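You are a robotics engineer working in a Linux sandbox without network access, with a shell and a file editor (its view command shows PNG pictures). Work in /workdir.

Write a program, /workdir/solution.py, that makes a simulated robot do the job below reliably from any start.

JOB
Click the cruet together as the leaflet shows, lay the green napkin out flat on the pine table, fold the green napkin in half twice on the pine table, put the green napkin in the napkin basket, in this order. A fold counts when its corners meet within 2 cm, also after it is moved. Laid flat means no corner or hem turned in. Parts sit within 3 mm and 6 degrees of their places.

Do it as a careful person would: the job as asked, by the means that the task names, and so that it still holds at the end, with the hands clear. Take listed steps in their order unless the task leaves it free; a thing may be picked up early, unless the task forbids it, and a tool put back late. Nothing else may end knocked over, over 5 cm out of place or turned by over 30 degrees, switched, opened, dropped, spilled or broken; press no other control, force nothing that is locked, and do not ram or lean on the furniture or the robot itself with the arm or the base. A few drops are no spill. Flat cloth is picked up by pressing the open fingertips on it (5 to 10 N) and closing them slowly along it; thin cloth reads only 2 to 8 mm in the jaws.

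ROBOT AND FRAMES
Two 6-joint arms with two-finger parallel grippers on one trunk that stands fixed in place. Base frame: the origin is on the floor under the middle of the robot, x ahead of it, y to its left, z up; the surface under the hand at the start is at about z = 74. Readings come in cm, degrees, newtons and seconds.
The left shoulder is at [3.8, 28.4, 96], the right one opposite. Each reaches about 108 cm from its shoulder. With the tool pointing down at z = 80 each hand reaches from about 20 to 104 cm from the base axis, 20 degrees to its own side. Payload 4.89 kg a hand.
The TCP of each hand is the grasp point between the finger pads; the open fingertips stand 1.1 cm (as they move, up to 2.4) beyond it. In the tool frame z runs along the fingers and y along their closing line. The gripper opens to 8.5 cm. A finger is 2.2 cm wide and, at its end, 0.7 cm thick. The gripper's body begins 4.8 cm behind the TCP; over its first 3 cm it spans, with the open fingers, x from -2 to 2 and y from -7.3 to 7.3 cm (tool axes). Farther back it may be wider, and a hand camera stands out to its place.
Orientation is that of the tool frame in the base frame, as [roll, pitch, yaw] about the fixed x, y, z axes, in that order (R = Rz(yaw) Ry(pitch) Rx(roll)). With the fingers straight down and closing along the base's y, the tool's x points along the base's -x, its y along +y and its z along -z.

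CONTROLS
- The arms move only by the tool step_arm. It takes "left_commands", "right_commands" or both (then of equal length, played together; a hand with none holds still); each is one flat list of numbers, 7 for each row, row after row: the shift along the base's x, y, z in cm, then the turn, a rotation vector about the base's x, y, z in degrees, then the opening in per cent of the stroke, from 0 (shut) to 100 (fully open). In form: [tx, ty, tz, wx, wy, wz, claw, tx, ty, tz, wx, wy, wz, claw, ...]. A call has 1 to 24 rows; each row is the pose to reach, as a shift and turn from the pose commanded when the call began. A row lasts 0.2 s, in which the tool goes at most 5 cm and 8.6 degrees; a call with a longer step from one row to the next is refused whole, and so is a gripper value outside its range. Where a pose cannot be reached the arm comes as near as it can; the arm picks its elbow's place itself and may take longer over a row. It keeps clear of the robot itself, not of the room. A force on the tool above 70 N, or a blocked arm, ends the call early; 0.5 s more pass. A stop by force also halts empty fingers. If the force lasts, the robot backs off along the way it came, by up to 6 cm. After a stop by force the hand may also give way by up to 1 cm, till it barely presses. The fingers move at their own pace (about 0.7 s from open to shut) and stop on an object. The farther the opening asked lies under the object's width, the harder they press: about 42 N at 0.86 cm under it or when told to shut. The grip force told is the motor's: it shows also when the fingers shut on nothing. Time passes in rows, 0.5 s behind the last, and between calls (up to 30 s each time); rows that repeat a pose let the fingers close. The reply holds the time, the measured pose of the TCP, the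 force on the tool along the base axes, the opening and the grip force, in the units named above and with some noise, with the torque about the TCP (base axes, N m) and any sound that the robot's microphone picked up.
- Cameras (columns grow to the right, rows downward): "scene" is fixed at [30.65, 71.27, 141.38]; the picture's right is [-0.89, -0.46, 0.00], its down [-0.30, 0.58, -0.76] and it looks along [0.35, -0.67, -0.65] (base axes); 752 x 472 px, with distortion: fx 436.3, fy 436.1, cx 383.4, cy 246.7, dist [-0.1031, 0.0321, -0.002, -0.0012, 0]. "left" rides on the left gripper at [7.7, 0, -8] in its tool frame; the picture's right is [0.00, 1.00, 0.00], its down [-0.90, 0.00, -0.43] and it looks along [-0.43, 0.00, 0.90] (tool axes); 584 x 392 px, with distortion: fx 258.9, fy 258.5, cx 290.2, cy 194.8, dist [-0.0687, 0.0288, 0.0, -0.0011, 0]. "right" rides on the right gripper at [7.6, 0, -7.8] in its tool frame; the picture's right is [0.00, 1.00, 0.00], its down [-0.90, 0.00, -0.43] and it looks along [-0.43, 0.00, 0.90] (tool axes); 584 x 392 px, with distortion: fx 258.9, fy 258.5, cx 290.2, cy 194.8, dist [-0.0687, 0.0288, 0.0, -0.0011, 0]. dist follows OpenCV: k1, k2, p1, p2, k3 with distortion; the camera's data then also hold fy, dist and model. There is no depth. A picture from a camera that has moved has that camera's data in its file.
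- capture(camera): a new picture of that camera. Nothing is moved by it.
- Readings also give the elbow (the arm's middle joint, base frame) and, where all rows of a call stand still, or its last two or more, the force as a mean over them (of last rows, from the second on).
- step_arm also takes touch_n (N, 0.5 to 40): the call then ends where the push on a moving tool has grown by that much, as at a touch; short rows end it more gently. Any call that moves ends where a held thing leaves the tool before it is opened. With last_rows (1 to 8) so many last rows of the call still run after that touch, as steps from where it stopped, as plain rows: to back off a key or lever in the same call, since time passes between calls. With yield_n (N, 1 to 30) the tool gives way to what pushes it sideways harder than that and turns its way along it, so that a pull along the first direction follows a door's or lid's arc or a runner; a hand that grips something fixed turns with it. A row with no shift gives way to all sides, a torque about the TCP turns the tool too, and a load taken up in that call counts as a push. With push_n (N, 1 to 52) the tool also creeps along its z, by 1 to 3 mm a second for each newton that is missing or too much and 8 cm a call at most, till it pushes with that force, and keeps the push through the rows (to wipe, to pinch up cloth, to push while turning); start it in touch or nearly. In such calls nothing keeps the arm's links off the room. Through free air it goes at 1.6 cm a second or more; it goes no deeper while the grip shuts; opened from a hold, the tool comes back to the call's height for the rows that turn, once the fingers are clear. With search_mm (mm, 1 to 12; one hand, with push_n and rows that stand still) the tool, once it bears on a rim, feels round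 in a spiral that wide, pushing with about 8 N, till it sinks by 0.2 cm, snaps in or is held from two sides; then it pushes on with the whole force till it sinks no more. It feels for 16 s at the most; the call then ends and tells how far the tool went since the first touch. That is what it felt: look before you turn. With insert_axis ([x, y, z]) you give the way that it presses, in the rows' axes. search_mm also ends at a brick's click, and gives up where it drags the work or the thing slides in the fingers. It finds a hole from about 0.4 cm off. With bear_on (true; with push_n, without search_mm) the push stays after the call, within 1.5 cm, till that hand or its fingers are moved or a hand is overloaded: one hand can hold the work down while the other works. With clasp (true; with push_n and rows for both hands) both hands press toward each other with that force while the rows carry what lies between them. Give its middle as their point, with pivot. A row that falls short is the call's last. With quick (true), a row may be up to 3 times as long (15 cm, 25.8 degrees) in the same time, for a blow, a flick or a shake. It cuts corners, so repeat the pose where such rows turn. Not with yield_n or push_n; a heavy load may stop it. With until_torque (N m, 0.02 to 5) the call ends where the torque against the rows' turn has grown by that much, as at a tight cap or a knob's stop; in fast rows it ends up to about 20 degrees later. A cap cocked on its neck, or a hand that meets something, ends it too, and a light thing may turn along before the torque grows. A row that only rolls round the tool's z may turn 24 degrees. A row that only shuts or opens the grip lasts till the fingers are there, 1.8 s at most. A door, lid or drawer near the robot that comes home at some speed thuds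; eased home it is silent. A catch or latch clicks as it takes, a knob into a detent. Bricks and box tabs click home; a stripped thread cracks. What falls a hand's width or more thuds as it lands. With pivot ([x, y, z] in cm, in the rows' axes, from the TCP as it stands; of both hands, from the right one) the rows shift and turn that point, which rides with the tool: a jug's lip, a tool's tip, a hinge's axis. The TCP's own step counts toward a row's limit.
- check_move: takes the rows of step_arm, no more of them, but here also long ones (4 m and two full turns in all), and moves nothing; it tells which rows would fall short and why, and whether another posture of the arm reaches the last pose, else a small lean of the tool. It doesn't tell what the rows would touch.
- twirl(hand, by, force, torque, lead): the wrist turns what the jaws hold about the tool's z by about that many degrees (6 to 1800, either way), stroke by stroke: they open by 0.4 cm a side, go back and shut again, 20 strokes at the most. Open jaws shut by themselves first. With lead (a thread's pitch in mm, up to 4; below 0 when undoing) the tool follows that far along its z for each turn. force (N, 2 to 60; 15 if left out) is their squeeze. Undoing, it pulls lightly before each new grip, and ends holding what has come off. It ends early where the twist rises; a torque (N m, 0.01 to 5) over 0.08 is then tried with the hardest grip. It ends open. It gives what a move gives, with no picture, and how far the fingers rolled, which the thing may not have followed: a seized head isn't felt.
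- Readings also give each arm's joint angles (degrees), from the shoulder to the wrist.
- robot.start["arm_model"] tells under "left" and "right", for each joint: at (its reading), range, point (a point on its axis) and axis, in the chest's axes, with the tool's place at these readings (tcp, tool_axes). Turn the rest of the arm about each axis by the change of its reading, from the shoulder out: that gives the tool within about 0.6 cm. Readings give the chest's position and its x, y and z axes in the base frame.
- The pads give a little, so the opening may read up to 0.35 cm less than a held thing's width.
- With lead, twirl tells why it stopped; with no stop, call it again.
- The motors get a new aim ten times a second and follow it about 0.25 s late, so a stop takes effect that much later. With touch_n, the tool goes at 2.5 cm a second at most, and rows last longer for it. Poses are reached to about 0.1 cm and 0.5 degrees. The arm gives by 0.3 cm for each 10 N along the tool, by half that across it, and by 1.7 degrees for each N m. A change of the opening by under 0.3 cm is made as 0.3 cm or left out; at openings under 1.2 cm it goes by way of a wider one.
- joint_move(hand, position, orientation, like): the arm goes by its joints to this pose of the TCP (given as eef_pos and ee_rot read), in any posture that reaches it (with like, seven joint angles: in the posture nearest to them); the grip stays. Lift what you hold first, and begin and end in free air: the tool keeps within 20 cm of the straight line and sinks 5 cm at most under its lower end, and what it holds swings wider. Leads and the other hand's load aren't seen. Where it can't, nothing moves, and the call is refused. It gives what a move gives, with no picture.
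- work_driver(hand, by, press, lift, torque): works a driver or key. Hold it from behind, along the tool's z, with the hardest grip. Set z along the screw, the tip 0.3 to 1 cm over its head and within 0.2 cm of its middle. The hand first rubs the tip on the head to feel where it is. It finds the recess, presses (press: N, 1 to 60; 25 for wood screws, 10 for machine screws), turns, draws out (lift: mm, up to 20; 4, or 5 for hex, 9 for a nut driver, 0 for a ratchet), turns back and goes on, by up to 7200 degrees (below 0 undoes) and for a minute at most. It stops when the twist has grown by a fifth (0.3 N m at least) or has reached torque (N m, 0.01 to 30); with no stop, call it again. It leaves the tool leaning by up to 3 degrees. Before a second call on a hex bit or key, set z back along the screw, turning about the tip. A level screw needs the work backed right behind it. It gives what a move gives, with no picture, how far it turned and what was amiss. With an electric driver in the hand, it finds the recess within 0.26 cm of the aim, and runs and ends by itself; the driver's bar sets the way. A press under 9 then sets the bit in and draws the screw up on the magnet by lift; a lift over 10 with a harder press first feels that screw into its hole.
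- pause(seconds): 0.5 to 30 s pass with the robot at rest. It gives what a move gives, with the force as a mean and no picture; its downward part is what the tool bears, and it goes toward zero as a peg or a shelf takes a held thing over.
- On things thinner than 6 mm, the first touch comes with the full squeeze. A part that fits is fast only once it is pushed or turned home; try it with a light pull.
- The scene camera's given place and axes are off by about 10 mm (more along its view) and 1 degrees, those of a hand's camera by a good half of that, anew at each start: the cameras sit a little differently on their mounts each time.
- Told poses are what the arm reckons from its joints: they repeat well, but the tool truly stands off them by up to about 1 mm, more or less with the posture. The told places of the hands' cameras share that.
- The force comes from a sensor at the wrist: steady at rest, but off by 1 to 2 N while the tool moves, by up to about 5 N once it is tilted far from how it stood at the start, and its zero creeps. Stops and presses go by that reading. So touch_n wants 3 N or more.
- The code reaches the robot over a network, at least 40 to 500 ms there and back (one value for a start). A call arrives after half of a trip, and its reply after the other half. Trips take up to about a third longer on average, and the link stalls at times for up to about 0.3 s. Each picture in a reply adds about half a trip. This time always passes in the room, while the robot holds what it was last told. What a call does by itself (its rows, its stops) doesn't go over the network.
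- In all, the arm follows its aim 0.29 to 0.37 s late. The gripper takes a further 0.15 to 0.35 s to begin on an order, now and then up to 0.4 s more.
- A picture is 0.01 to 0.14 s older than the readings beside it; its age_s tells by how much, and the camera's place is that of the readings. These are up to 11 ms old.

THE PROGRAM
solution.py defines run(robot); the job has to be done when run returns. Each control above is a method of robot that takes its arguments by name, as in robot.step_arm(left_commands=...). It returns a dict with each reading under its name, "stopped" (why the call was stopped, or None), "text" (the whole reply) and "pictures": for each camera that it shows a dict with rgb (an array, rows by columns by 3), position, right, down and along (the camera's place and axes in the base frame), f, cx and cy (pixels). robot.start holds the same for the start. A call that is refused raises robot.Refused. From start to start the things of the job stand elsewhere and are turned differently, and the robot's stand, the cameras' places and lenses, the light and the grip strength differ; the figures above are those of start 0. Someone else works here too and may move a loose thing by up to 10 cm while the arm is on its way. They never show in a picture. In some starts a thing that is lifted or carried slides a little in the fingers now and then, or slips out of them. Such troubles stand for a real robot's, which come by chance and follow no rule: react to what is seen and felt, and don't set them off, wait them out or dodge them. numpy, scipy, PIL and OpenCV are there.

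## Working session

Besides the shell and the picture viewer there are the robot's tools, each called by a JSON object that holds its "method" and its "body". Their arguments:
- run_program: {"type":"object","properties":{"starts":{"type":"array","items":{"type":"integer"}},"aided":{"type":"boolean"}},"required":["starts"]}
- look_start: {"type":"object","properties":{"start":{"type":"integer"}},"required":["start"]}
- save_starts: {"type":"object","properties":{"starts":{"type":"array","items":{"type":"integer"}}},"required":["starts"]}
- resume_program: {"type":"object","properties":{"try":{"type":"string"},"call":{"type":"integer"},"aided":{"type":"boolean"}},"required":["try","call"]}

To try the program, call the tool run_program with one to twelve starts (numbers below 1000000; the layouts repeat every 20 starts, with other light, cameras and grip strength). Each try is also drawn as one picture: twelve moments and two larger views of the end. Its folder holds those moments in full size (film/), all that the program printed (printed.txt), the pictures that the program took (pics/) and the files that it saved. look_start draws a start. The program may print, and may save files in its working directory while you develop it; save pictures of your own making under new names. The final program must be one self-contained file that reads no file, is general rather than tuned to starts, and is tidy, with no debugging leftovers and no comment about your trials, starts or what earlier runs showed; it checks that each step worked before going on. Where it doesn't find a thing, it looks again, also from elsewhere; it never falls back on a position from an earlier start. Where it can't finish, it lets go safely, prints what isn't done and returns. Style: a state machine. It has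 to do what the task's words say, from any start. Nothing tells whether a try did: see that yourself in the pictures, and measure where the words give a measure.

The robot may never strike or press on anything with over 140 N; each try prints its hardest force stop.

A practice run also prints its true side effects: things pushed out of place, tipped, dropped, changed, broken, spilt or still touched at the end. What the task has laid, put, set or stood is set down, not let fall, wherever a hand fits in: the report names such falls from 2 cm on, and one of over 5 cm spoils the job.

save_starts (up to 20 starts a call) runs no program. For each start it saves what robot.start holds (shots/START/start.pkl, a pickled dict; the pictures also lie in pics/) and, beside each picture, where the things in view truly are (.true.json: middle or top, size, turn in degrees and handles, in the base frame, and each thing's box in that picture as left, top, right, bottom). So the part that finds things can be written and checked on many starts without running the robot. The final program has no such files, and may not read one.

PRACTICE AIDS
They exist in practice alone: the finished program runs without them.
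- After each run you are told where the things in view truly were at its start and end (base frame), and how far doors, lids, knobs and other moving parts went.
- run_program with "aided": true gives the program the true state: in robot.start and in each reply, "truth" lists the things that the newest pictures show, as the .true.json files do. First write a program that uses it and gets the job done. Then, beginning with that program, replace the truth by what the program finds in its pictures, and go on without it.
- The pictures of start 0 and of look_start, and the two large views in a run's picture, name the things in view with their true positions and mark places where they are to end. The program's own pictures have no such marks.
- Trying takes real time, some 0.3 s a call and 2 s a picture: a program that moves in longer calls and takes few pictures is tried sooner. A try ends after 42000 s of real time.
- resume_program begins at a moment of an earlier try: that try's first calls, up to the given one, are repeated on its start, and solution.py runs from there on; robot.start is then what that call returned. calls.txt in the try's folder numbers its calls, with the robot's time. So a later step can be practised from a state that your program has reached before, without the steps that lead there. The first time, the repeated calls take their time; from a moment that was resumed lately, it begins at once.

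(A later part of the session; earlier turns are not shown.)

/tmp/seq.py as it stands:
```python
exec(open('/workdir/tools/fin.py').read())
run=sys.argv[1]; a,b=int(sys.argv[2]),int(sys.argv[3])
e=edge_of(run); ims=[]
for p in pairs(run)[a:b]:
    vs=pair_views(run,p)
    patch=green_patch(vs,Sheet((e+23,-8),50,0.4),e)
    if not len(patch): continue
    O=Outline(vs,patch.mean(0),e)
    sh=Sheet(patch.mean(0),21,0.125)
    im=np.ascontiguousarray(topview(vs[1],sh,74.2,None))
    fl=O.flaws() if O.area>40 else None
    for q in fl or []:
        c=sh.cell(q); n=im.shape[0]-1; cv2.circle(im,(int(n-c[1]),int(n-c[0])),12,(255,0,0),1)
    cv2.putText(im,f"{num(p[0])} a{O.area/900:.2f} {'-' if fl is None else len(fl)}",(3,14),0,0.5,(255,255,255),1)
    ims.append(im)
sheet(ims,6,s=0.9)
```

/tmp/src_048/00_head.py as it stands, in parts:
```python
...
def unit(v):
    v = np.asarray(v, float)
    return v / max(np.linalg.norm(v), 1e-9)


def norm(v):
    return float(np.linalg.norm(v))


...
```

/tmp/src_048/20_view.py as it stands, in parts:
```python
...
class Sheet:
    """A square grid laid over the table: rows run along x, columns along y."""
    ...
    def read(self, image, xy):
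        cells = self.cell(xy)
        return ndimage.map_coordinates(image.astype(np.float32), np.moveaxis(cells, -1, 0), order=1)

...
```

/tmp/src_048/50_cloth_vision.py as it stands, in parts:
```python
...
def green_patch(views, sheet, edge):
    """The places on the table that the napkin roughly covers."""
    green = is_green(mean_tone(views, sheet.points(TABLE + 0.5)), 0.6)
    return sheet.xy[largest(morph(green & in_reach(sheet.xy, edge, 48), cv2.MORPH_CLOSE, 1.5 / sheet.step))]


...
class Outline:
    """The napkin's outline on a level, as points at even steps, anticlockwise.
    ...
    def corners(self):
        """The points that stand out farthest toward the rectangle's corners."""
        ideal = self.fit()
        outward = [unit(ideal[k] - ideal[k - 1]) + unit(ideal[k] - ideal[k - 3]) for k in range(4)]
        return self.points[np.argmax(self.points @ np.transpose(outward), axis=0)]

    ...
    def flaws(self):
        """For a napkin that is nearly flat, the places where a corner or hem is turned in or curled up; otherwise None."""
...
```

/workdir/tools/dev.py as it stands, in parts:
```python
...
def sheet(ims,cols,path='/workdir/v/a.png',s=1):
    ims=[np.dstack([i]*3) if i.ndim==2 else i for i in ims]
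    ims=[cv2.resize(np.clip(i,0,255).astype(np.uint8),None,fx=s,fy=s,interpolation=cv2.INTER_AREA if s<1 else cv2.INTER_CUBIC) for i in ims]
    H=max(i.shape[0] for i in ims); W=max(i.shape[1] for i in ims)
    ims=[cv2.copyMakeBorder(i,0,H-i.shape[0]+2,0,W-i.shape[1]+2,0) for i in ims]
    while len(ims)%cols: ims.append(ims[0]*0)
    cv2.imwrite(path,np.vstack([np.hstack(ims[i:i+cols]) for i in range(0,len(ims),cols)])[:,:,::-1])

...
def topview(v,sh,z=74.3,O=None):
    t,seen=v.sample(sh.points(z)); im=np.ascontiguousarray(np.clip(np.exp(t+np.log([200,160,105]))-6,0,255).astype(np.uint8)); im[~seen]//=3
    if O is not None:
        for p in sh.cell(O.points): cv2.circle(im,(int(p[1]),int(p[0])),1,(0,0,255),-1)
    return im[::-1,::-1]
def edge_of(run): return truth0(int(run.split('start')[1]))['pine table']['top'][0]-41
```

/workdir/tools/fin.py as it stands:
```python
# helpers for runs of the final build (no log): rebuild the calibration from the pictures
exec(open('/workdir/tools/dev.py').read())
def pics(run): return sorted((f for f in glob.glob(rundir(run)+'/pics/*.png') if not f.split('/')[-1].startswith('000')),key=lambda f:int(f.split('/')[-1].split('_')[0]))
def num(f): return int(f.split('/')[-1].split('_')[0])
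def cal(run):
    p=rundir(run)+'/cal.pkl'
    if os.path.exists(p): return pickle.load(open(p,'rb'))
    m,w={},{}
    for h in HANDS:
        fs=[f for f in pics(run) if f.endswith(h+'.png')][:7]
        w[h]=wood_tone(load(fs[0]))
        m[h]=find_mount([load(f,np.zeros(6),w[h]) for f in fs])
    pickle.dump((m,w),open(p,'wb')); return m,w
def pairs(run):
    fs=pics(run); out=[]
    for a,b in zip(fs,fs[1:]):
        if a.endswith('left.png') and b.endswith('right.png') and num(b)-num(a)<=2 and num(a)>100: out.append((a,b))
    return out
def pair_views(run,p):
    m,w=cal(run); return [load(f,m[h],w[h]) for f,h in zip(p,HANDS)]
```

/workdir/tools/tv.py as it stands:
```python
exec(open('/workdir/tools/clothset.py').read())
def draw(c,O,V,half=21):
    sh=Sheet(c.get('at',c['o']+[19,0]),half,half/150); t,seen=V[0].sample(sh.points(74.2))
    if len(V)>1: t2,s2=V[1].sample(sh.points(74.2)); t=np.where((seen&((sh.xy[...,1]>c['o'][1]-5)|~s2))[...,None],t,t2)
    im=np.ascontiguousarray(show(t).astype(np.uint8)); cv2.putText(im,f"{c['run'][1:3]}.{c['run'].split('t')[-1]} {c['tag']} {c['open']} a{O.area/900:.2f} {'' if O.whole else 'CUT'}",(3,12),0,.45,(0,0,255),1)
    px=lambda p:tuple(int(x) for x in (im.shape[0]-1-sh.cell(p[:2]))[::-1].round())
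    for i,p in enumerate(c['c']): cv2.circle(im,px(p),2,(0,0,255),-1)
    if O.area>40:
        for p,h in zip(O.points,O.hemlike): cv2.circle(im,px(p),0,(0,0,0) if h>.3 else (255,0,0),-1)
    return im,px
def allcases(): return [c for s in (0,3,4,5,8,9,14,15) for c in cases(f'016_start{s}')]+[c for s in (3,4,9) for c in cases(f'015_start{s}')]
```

View /workdir/v/b.png

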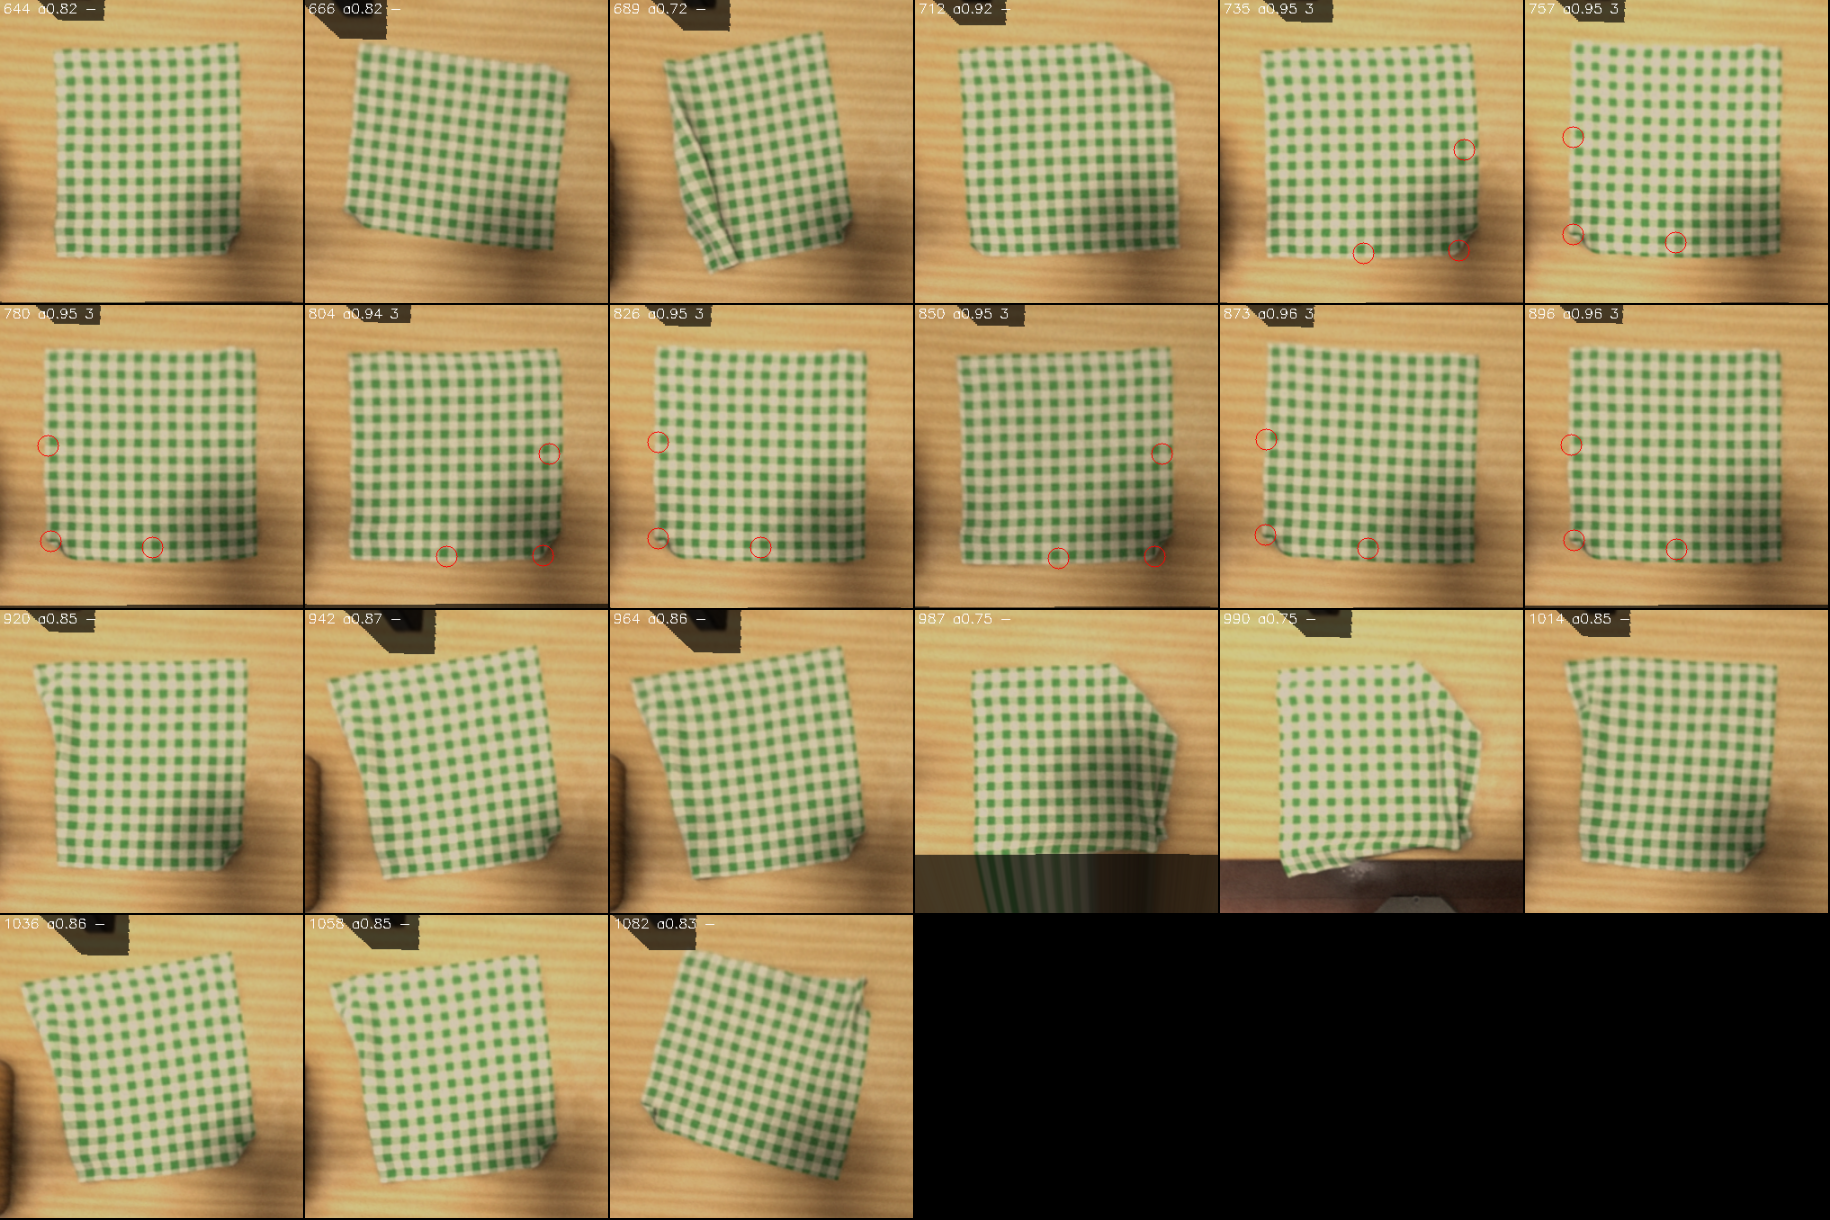

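View /workdir/v/c.png

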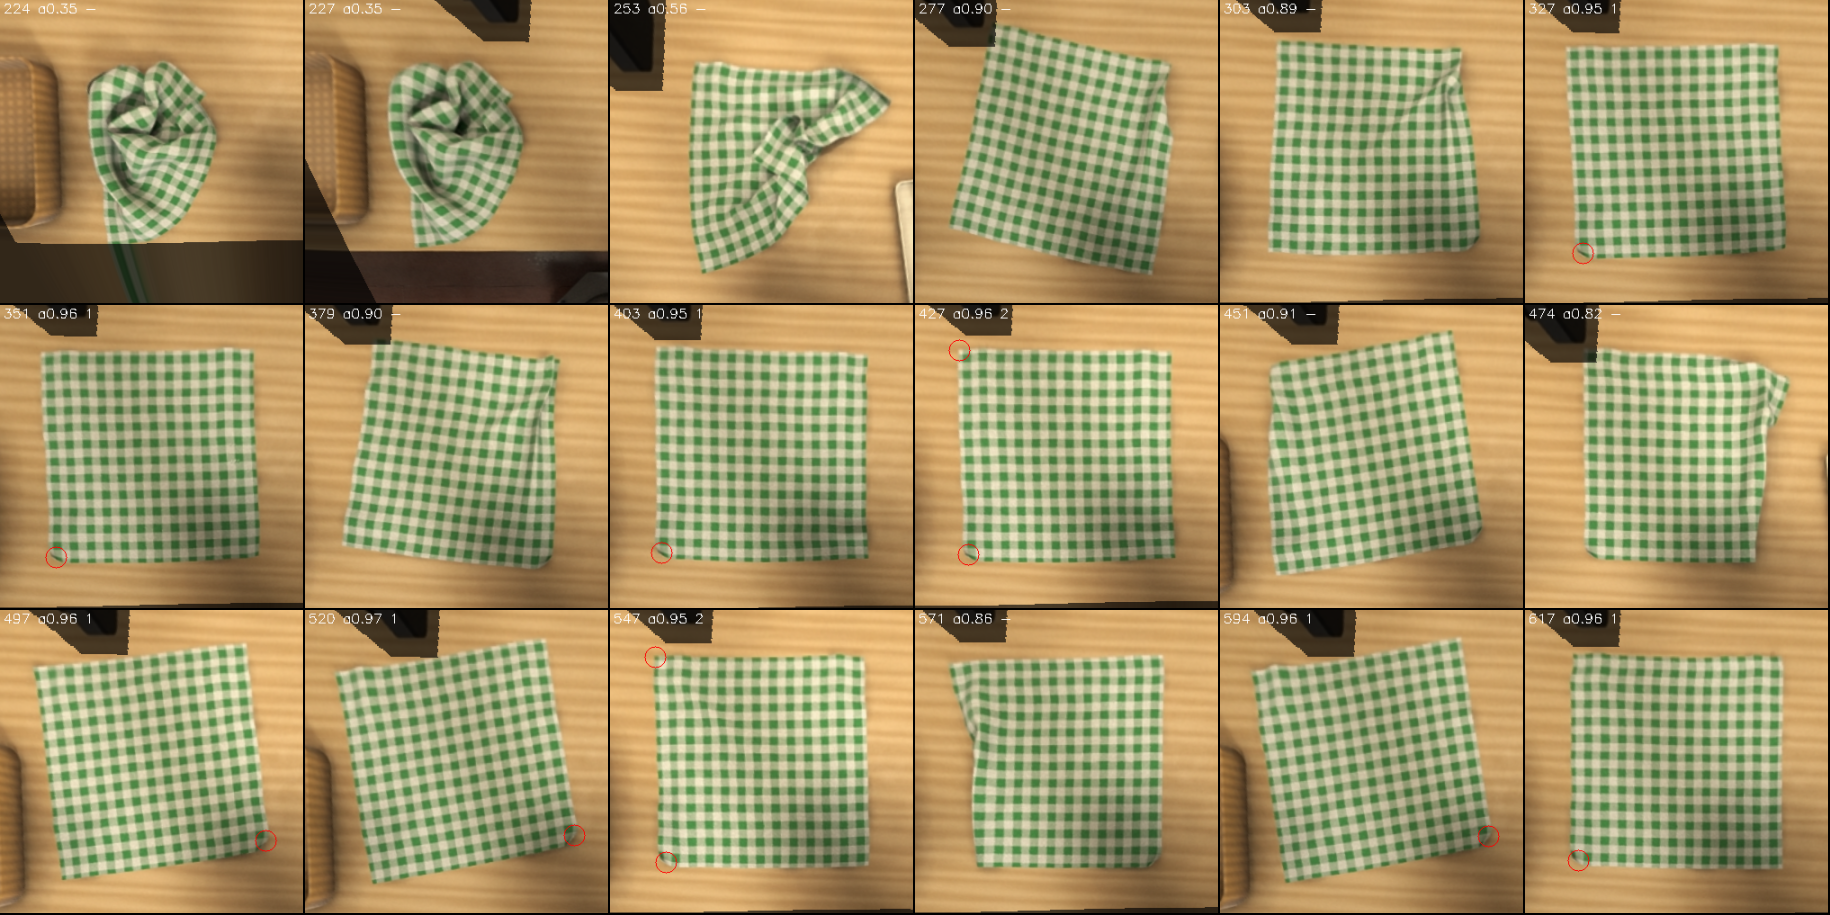

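View /workdir/v/d.png

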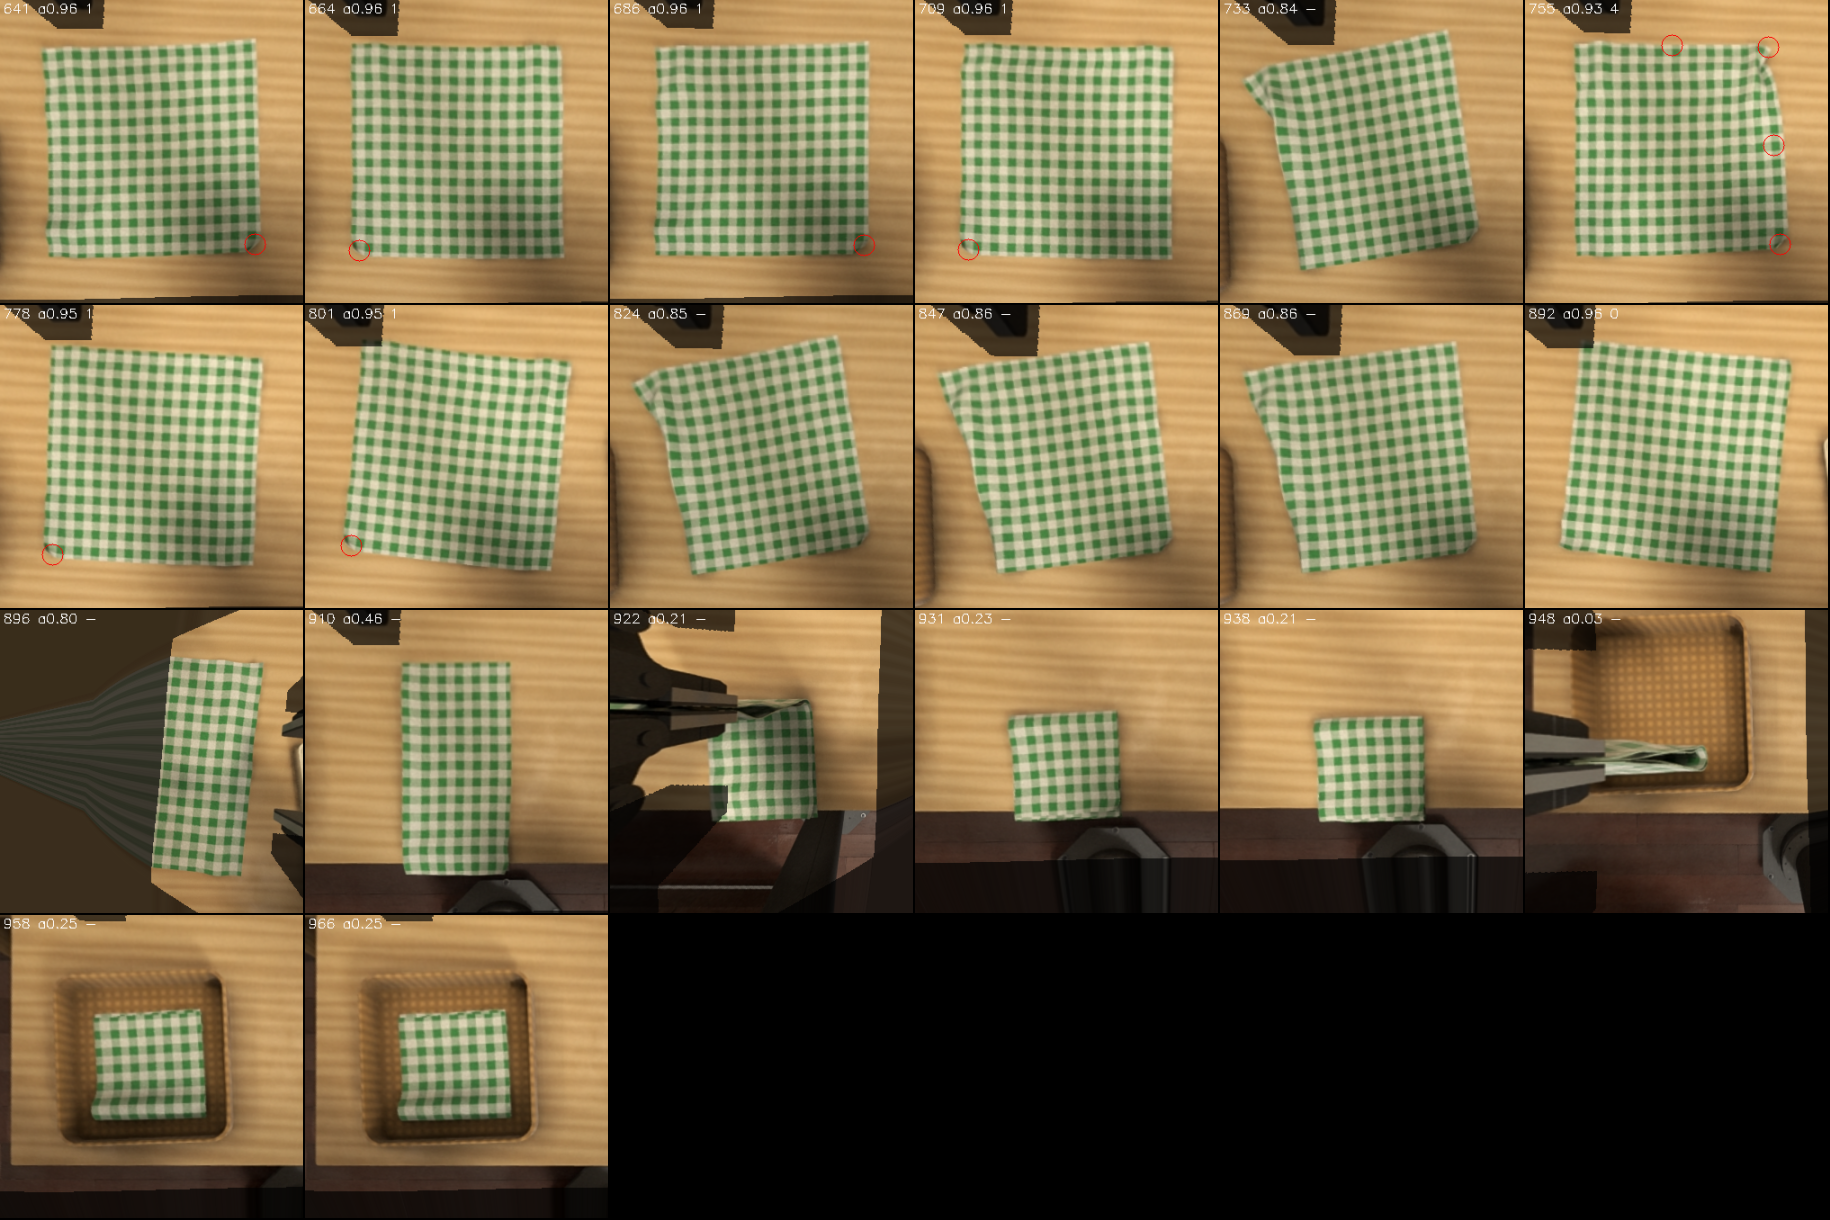

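```bash
cd /workdir; python3 /tmp/seq.py 048_start150 0 24; cp v/a.png v/b.png; python3 /tmp/seq.py 048_start150 24 54; cp v/a.png v/c.png; python3 /tmp/seq.py 048_start142 0 18; cp v/a.png v/d.png
```

```text
(no output)
```

View /workdir/v/b.png

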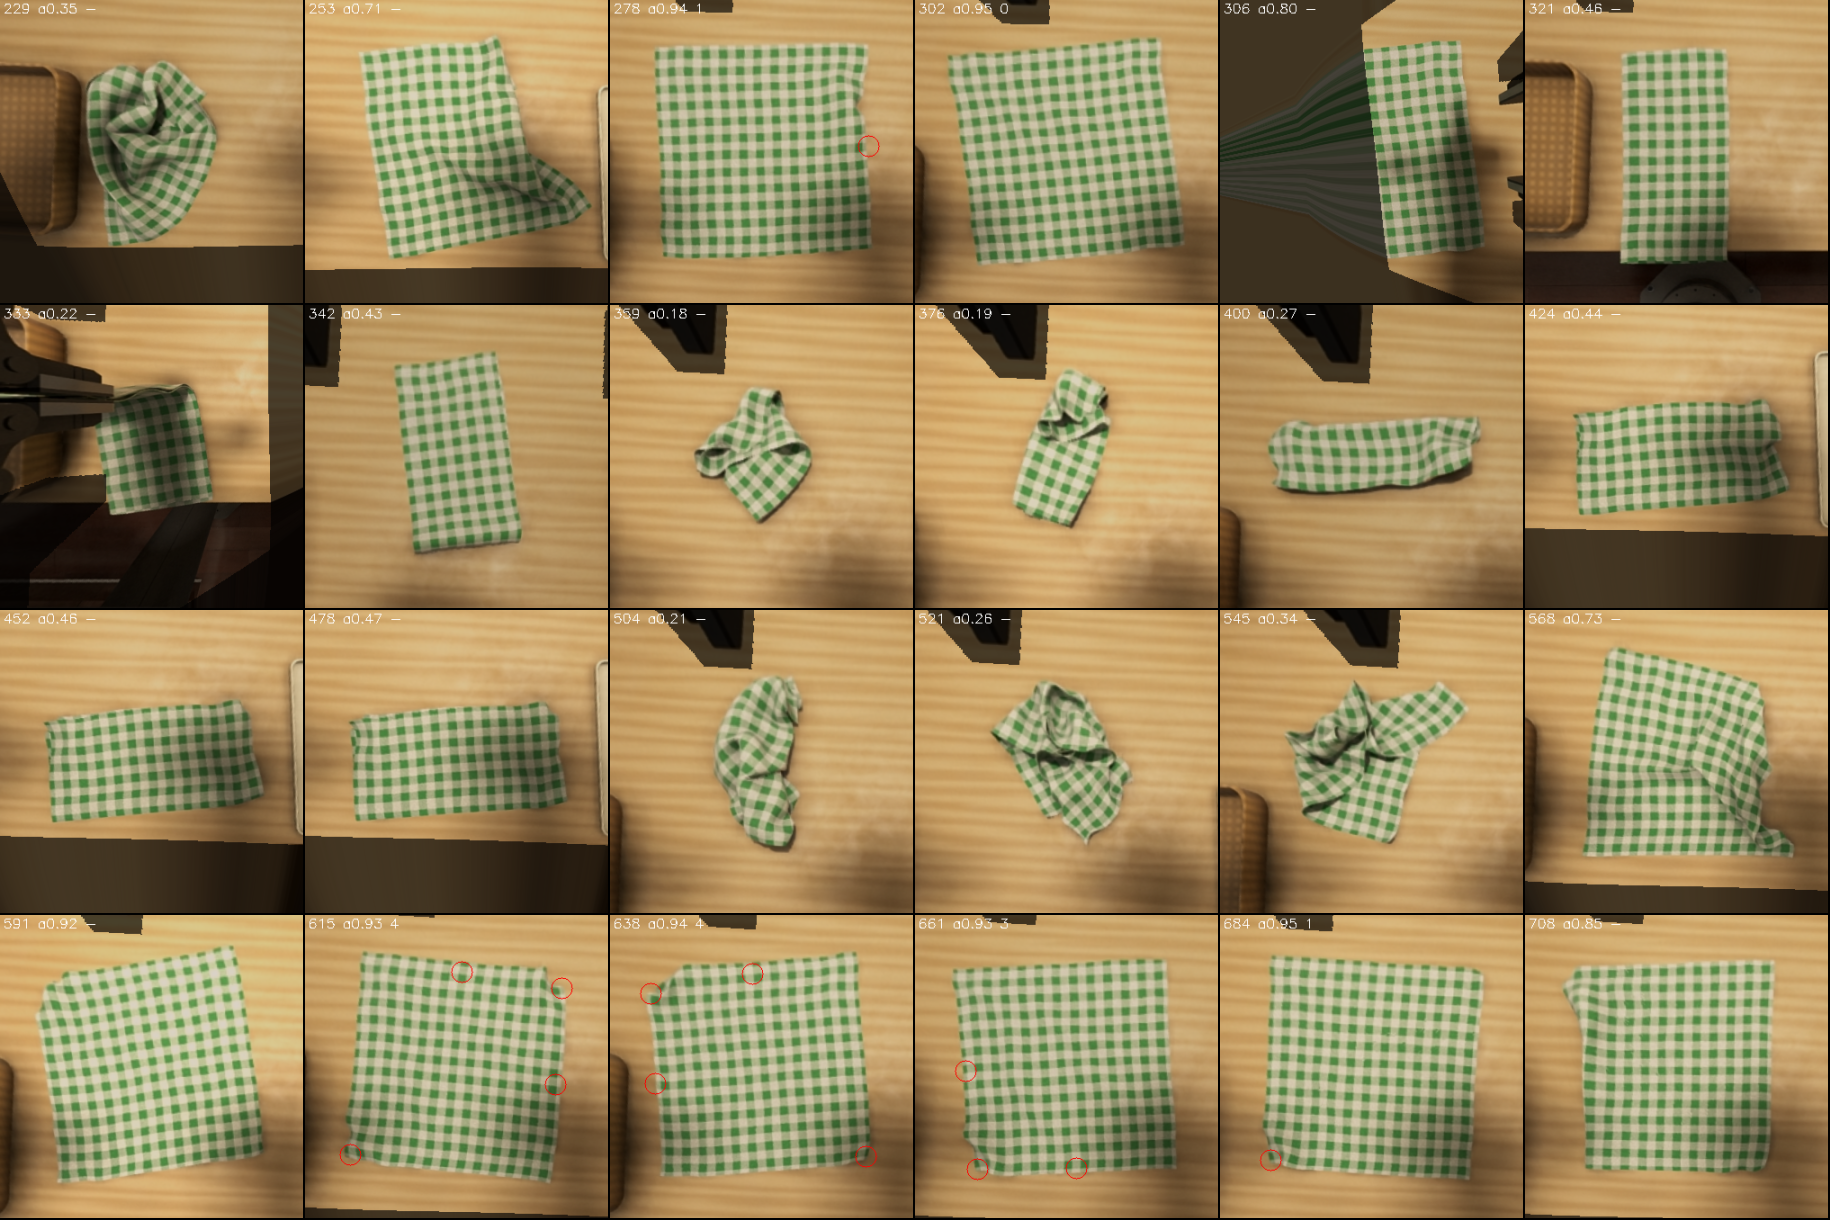

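View /workdir/v/c.png

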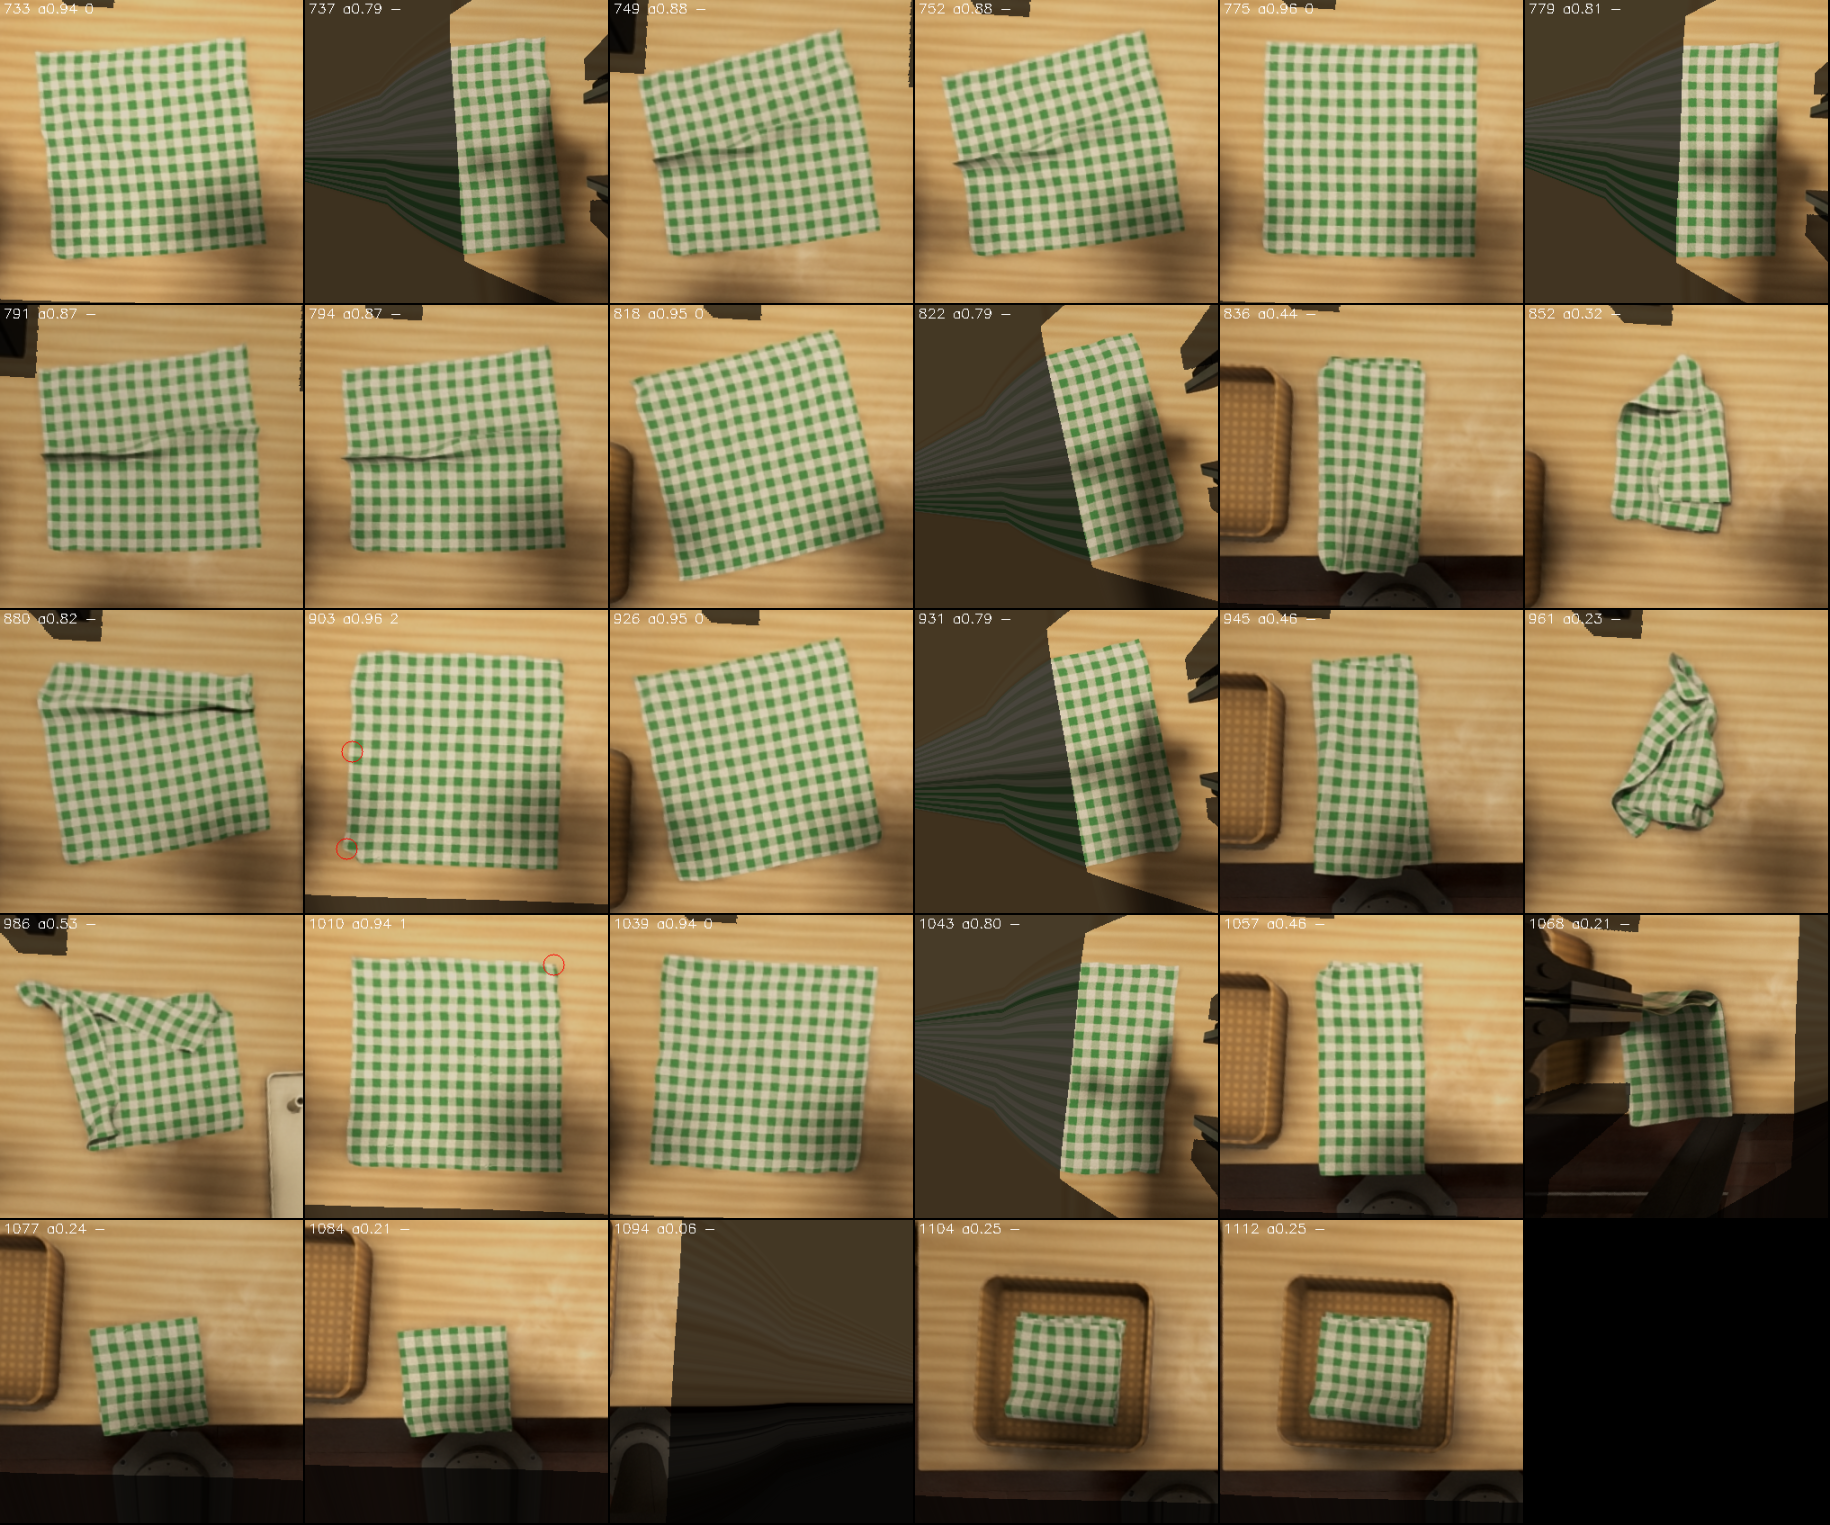

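View /workdir/v/d.png

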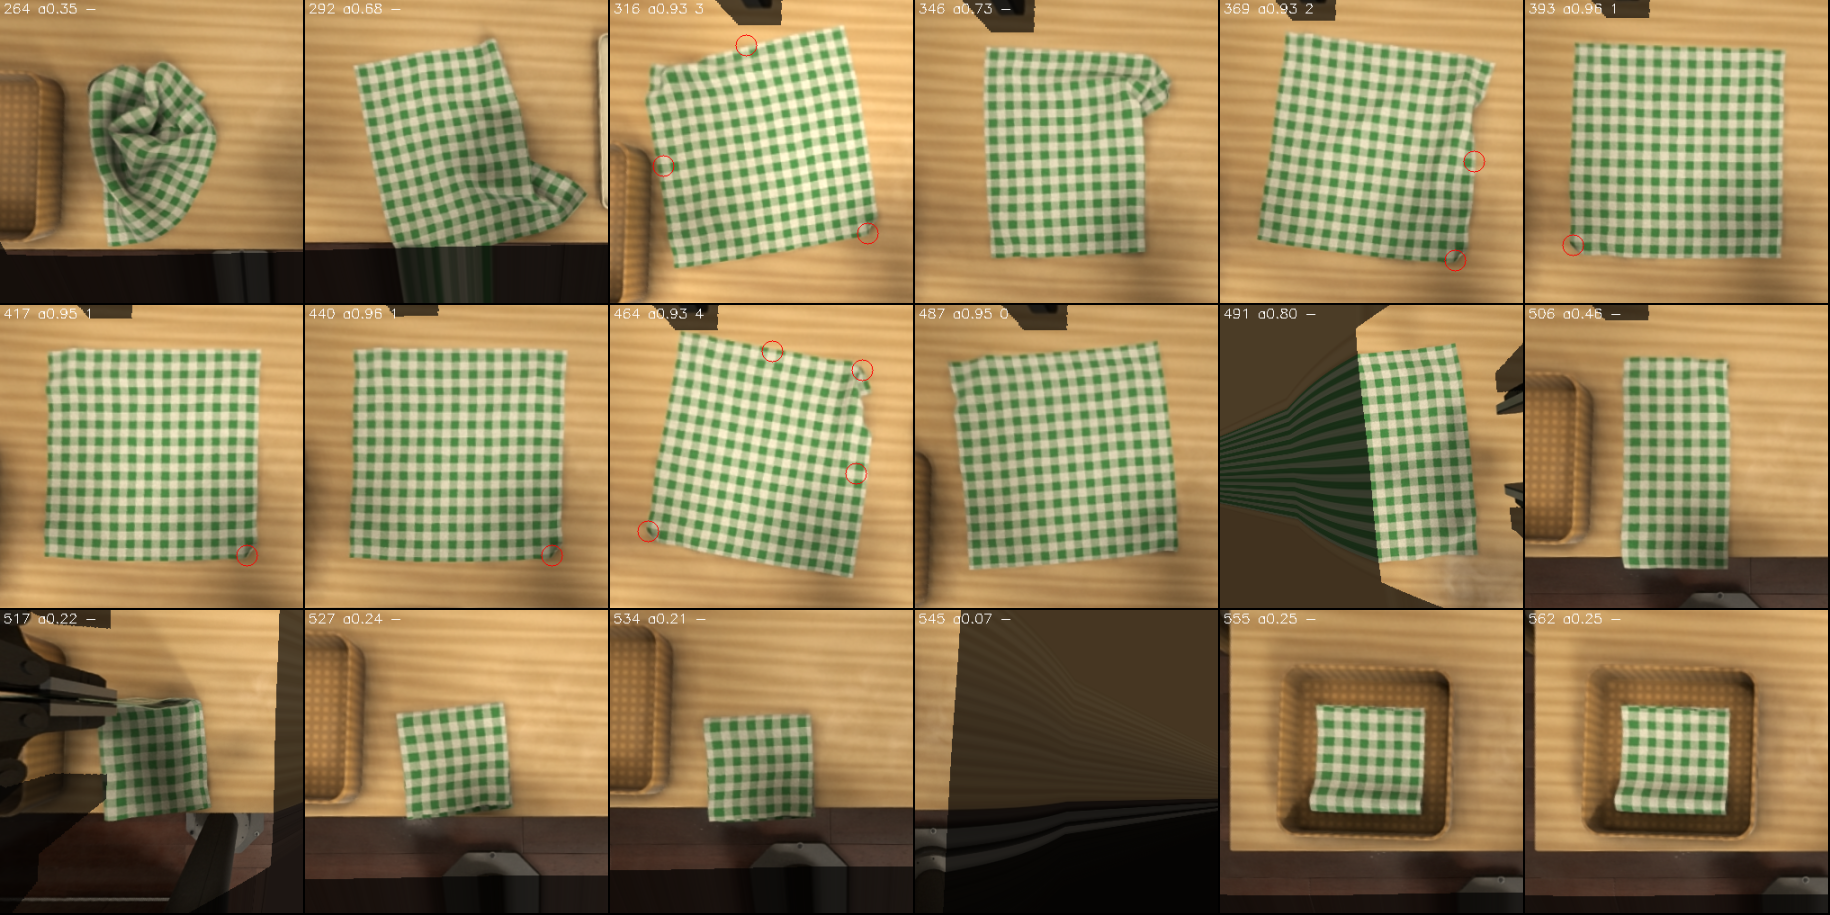

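```bash
cd /workdir; cat > /tmp/zoom.py <<'EOF'
exec(open('/workdir/tools/fin.py').read())
ims=[]
for run,ns in (('048_start146',(308,331,379,757,780)),('048_start145',(327,351,641,664,892)),('048_start142',(316,393,417,464,487))):
    e=edge_of(run)
    for p in pairs(run):
        if num(p[0]) not in ns: continue
        vs=pair_views(run,p)
        patch=green_patch(vs,Sheet((e+23,-8),50,0.4),e)
        O=Outline(vs,patch.mean(0),e); cs=O.corners()
        fl=O.flaws() or [cs[3]]
        c=min(cs,key=lambda c:min(norm(c-q) for q in fl)+0.01*c[0])
        for v in vs:
            im=np.ascontiguousarray(topview(v,Sheet(c+1.5*unit(cs.mean(0)-c),4.5,0.05),74.2)); cv2.putText(im,f"{run[-3:]} {num(p[0])}",(3,14),0,0.45,(255,255,255),1); ims.append(im)
sheet(ims,10)
EOF
python3 /tmp/zoom.py
```

```text
(no output)
```

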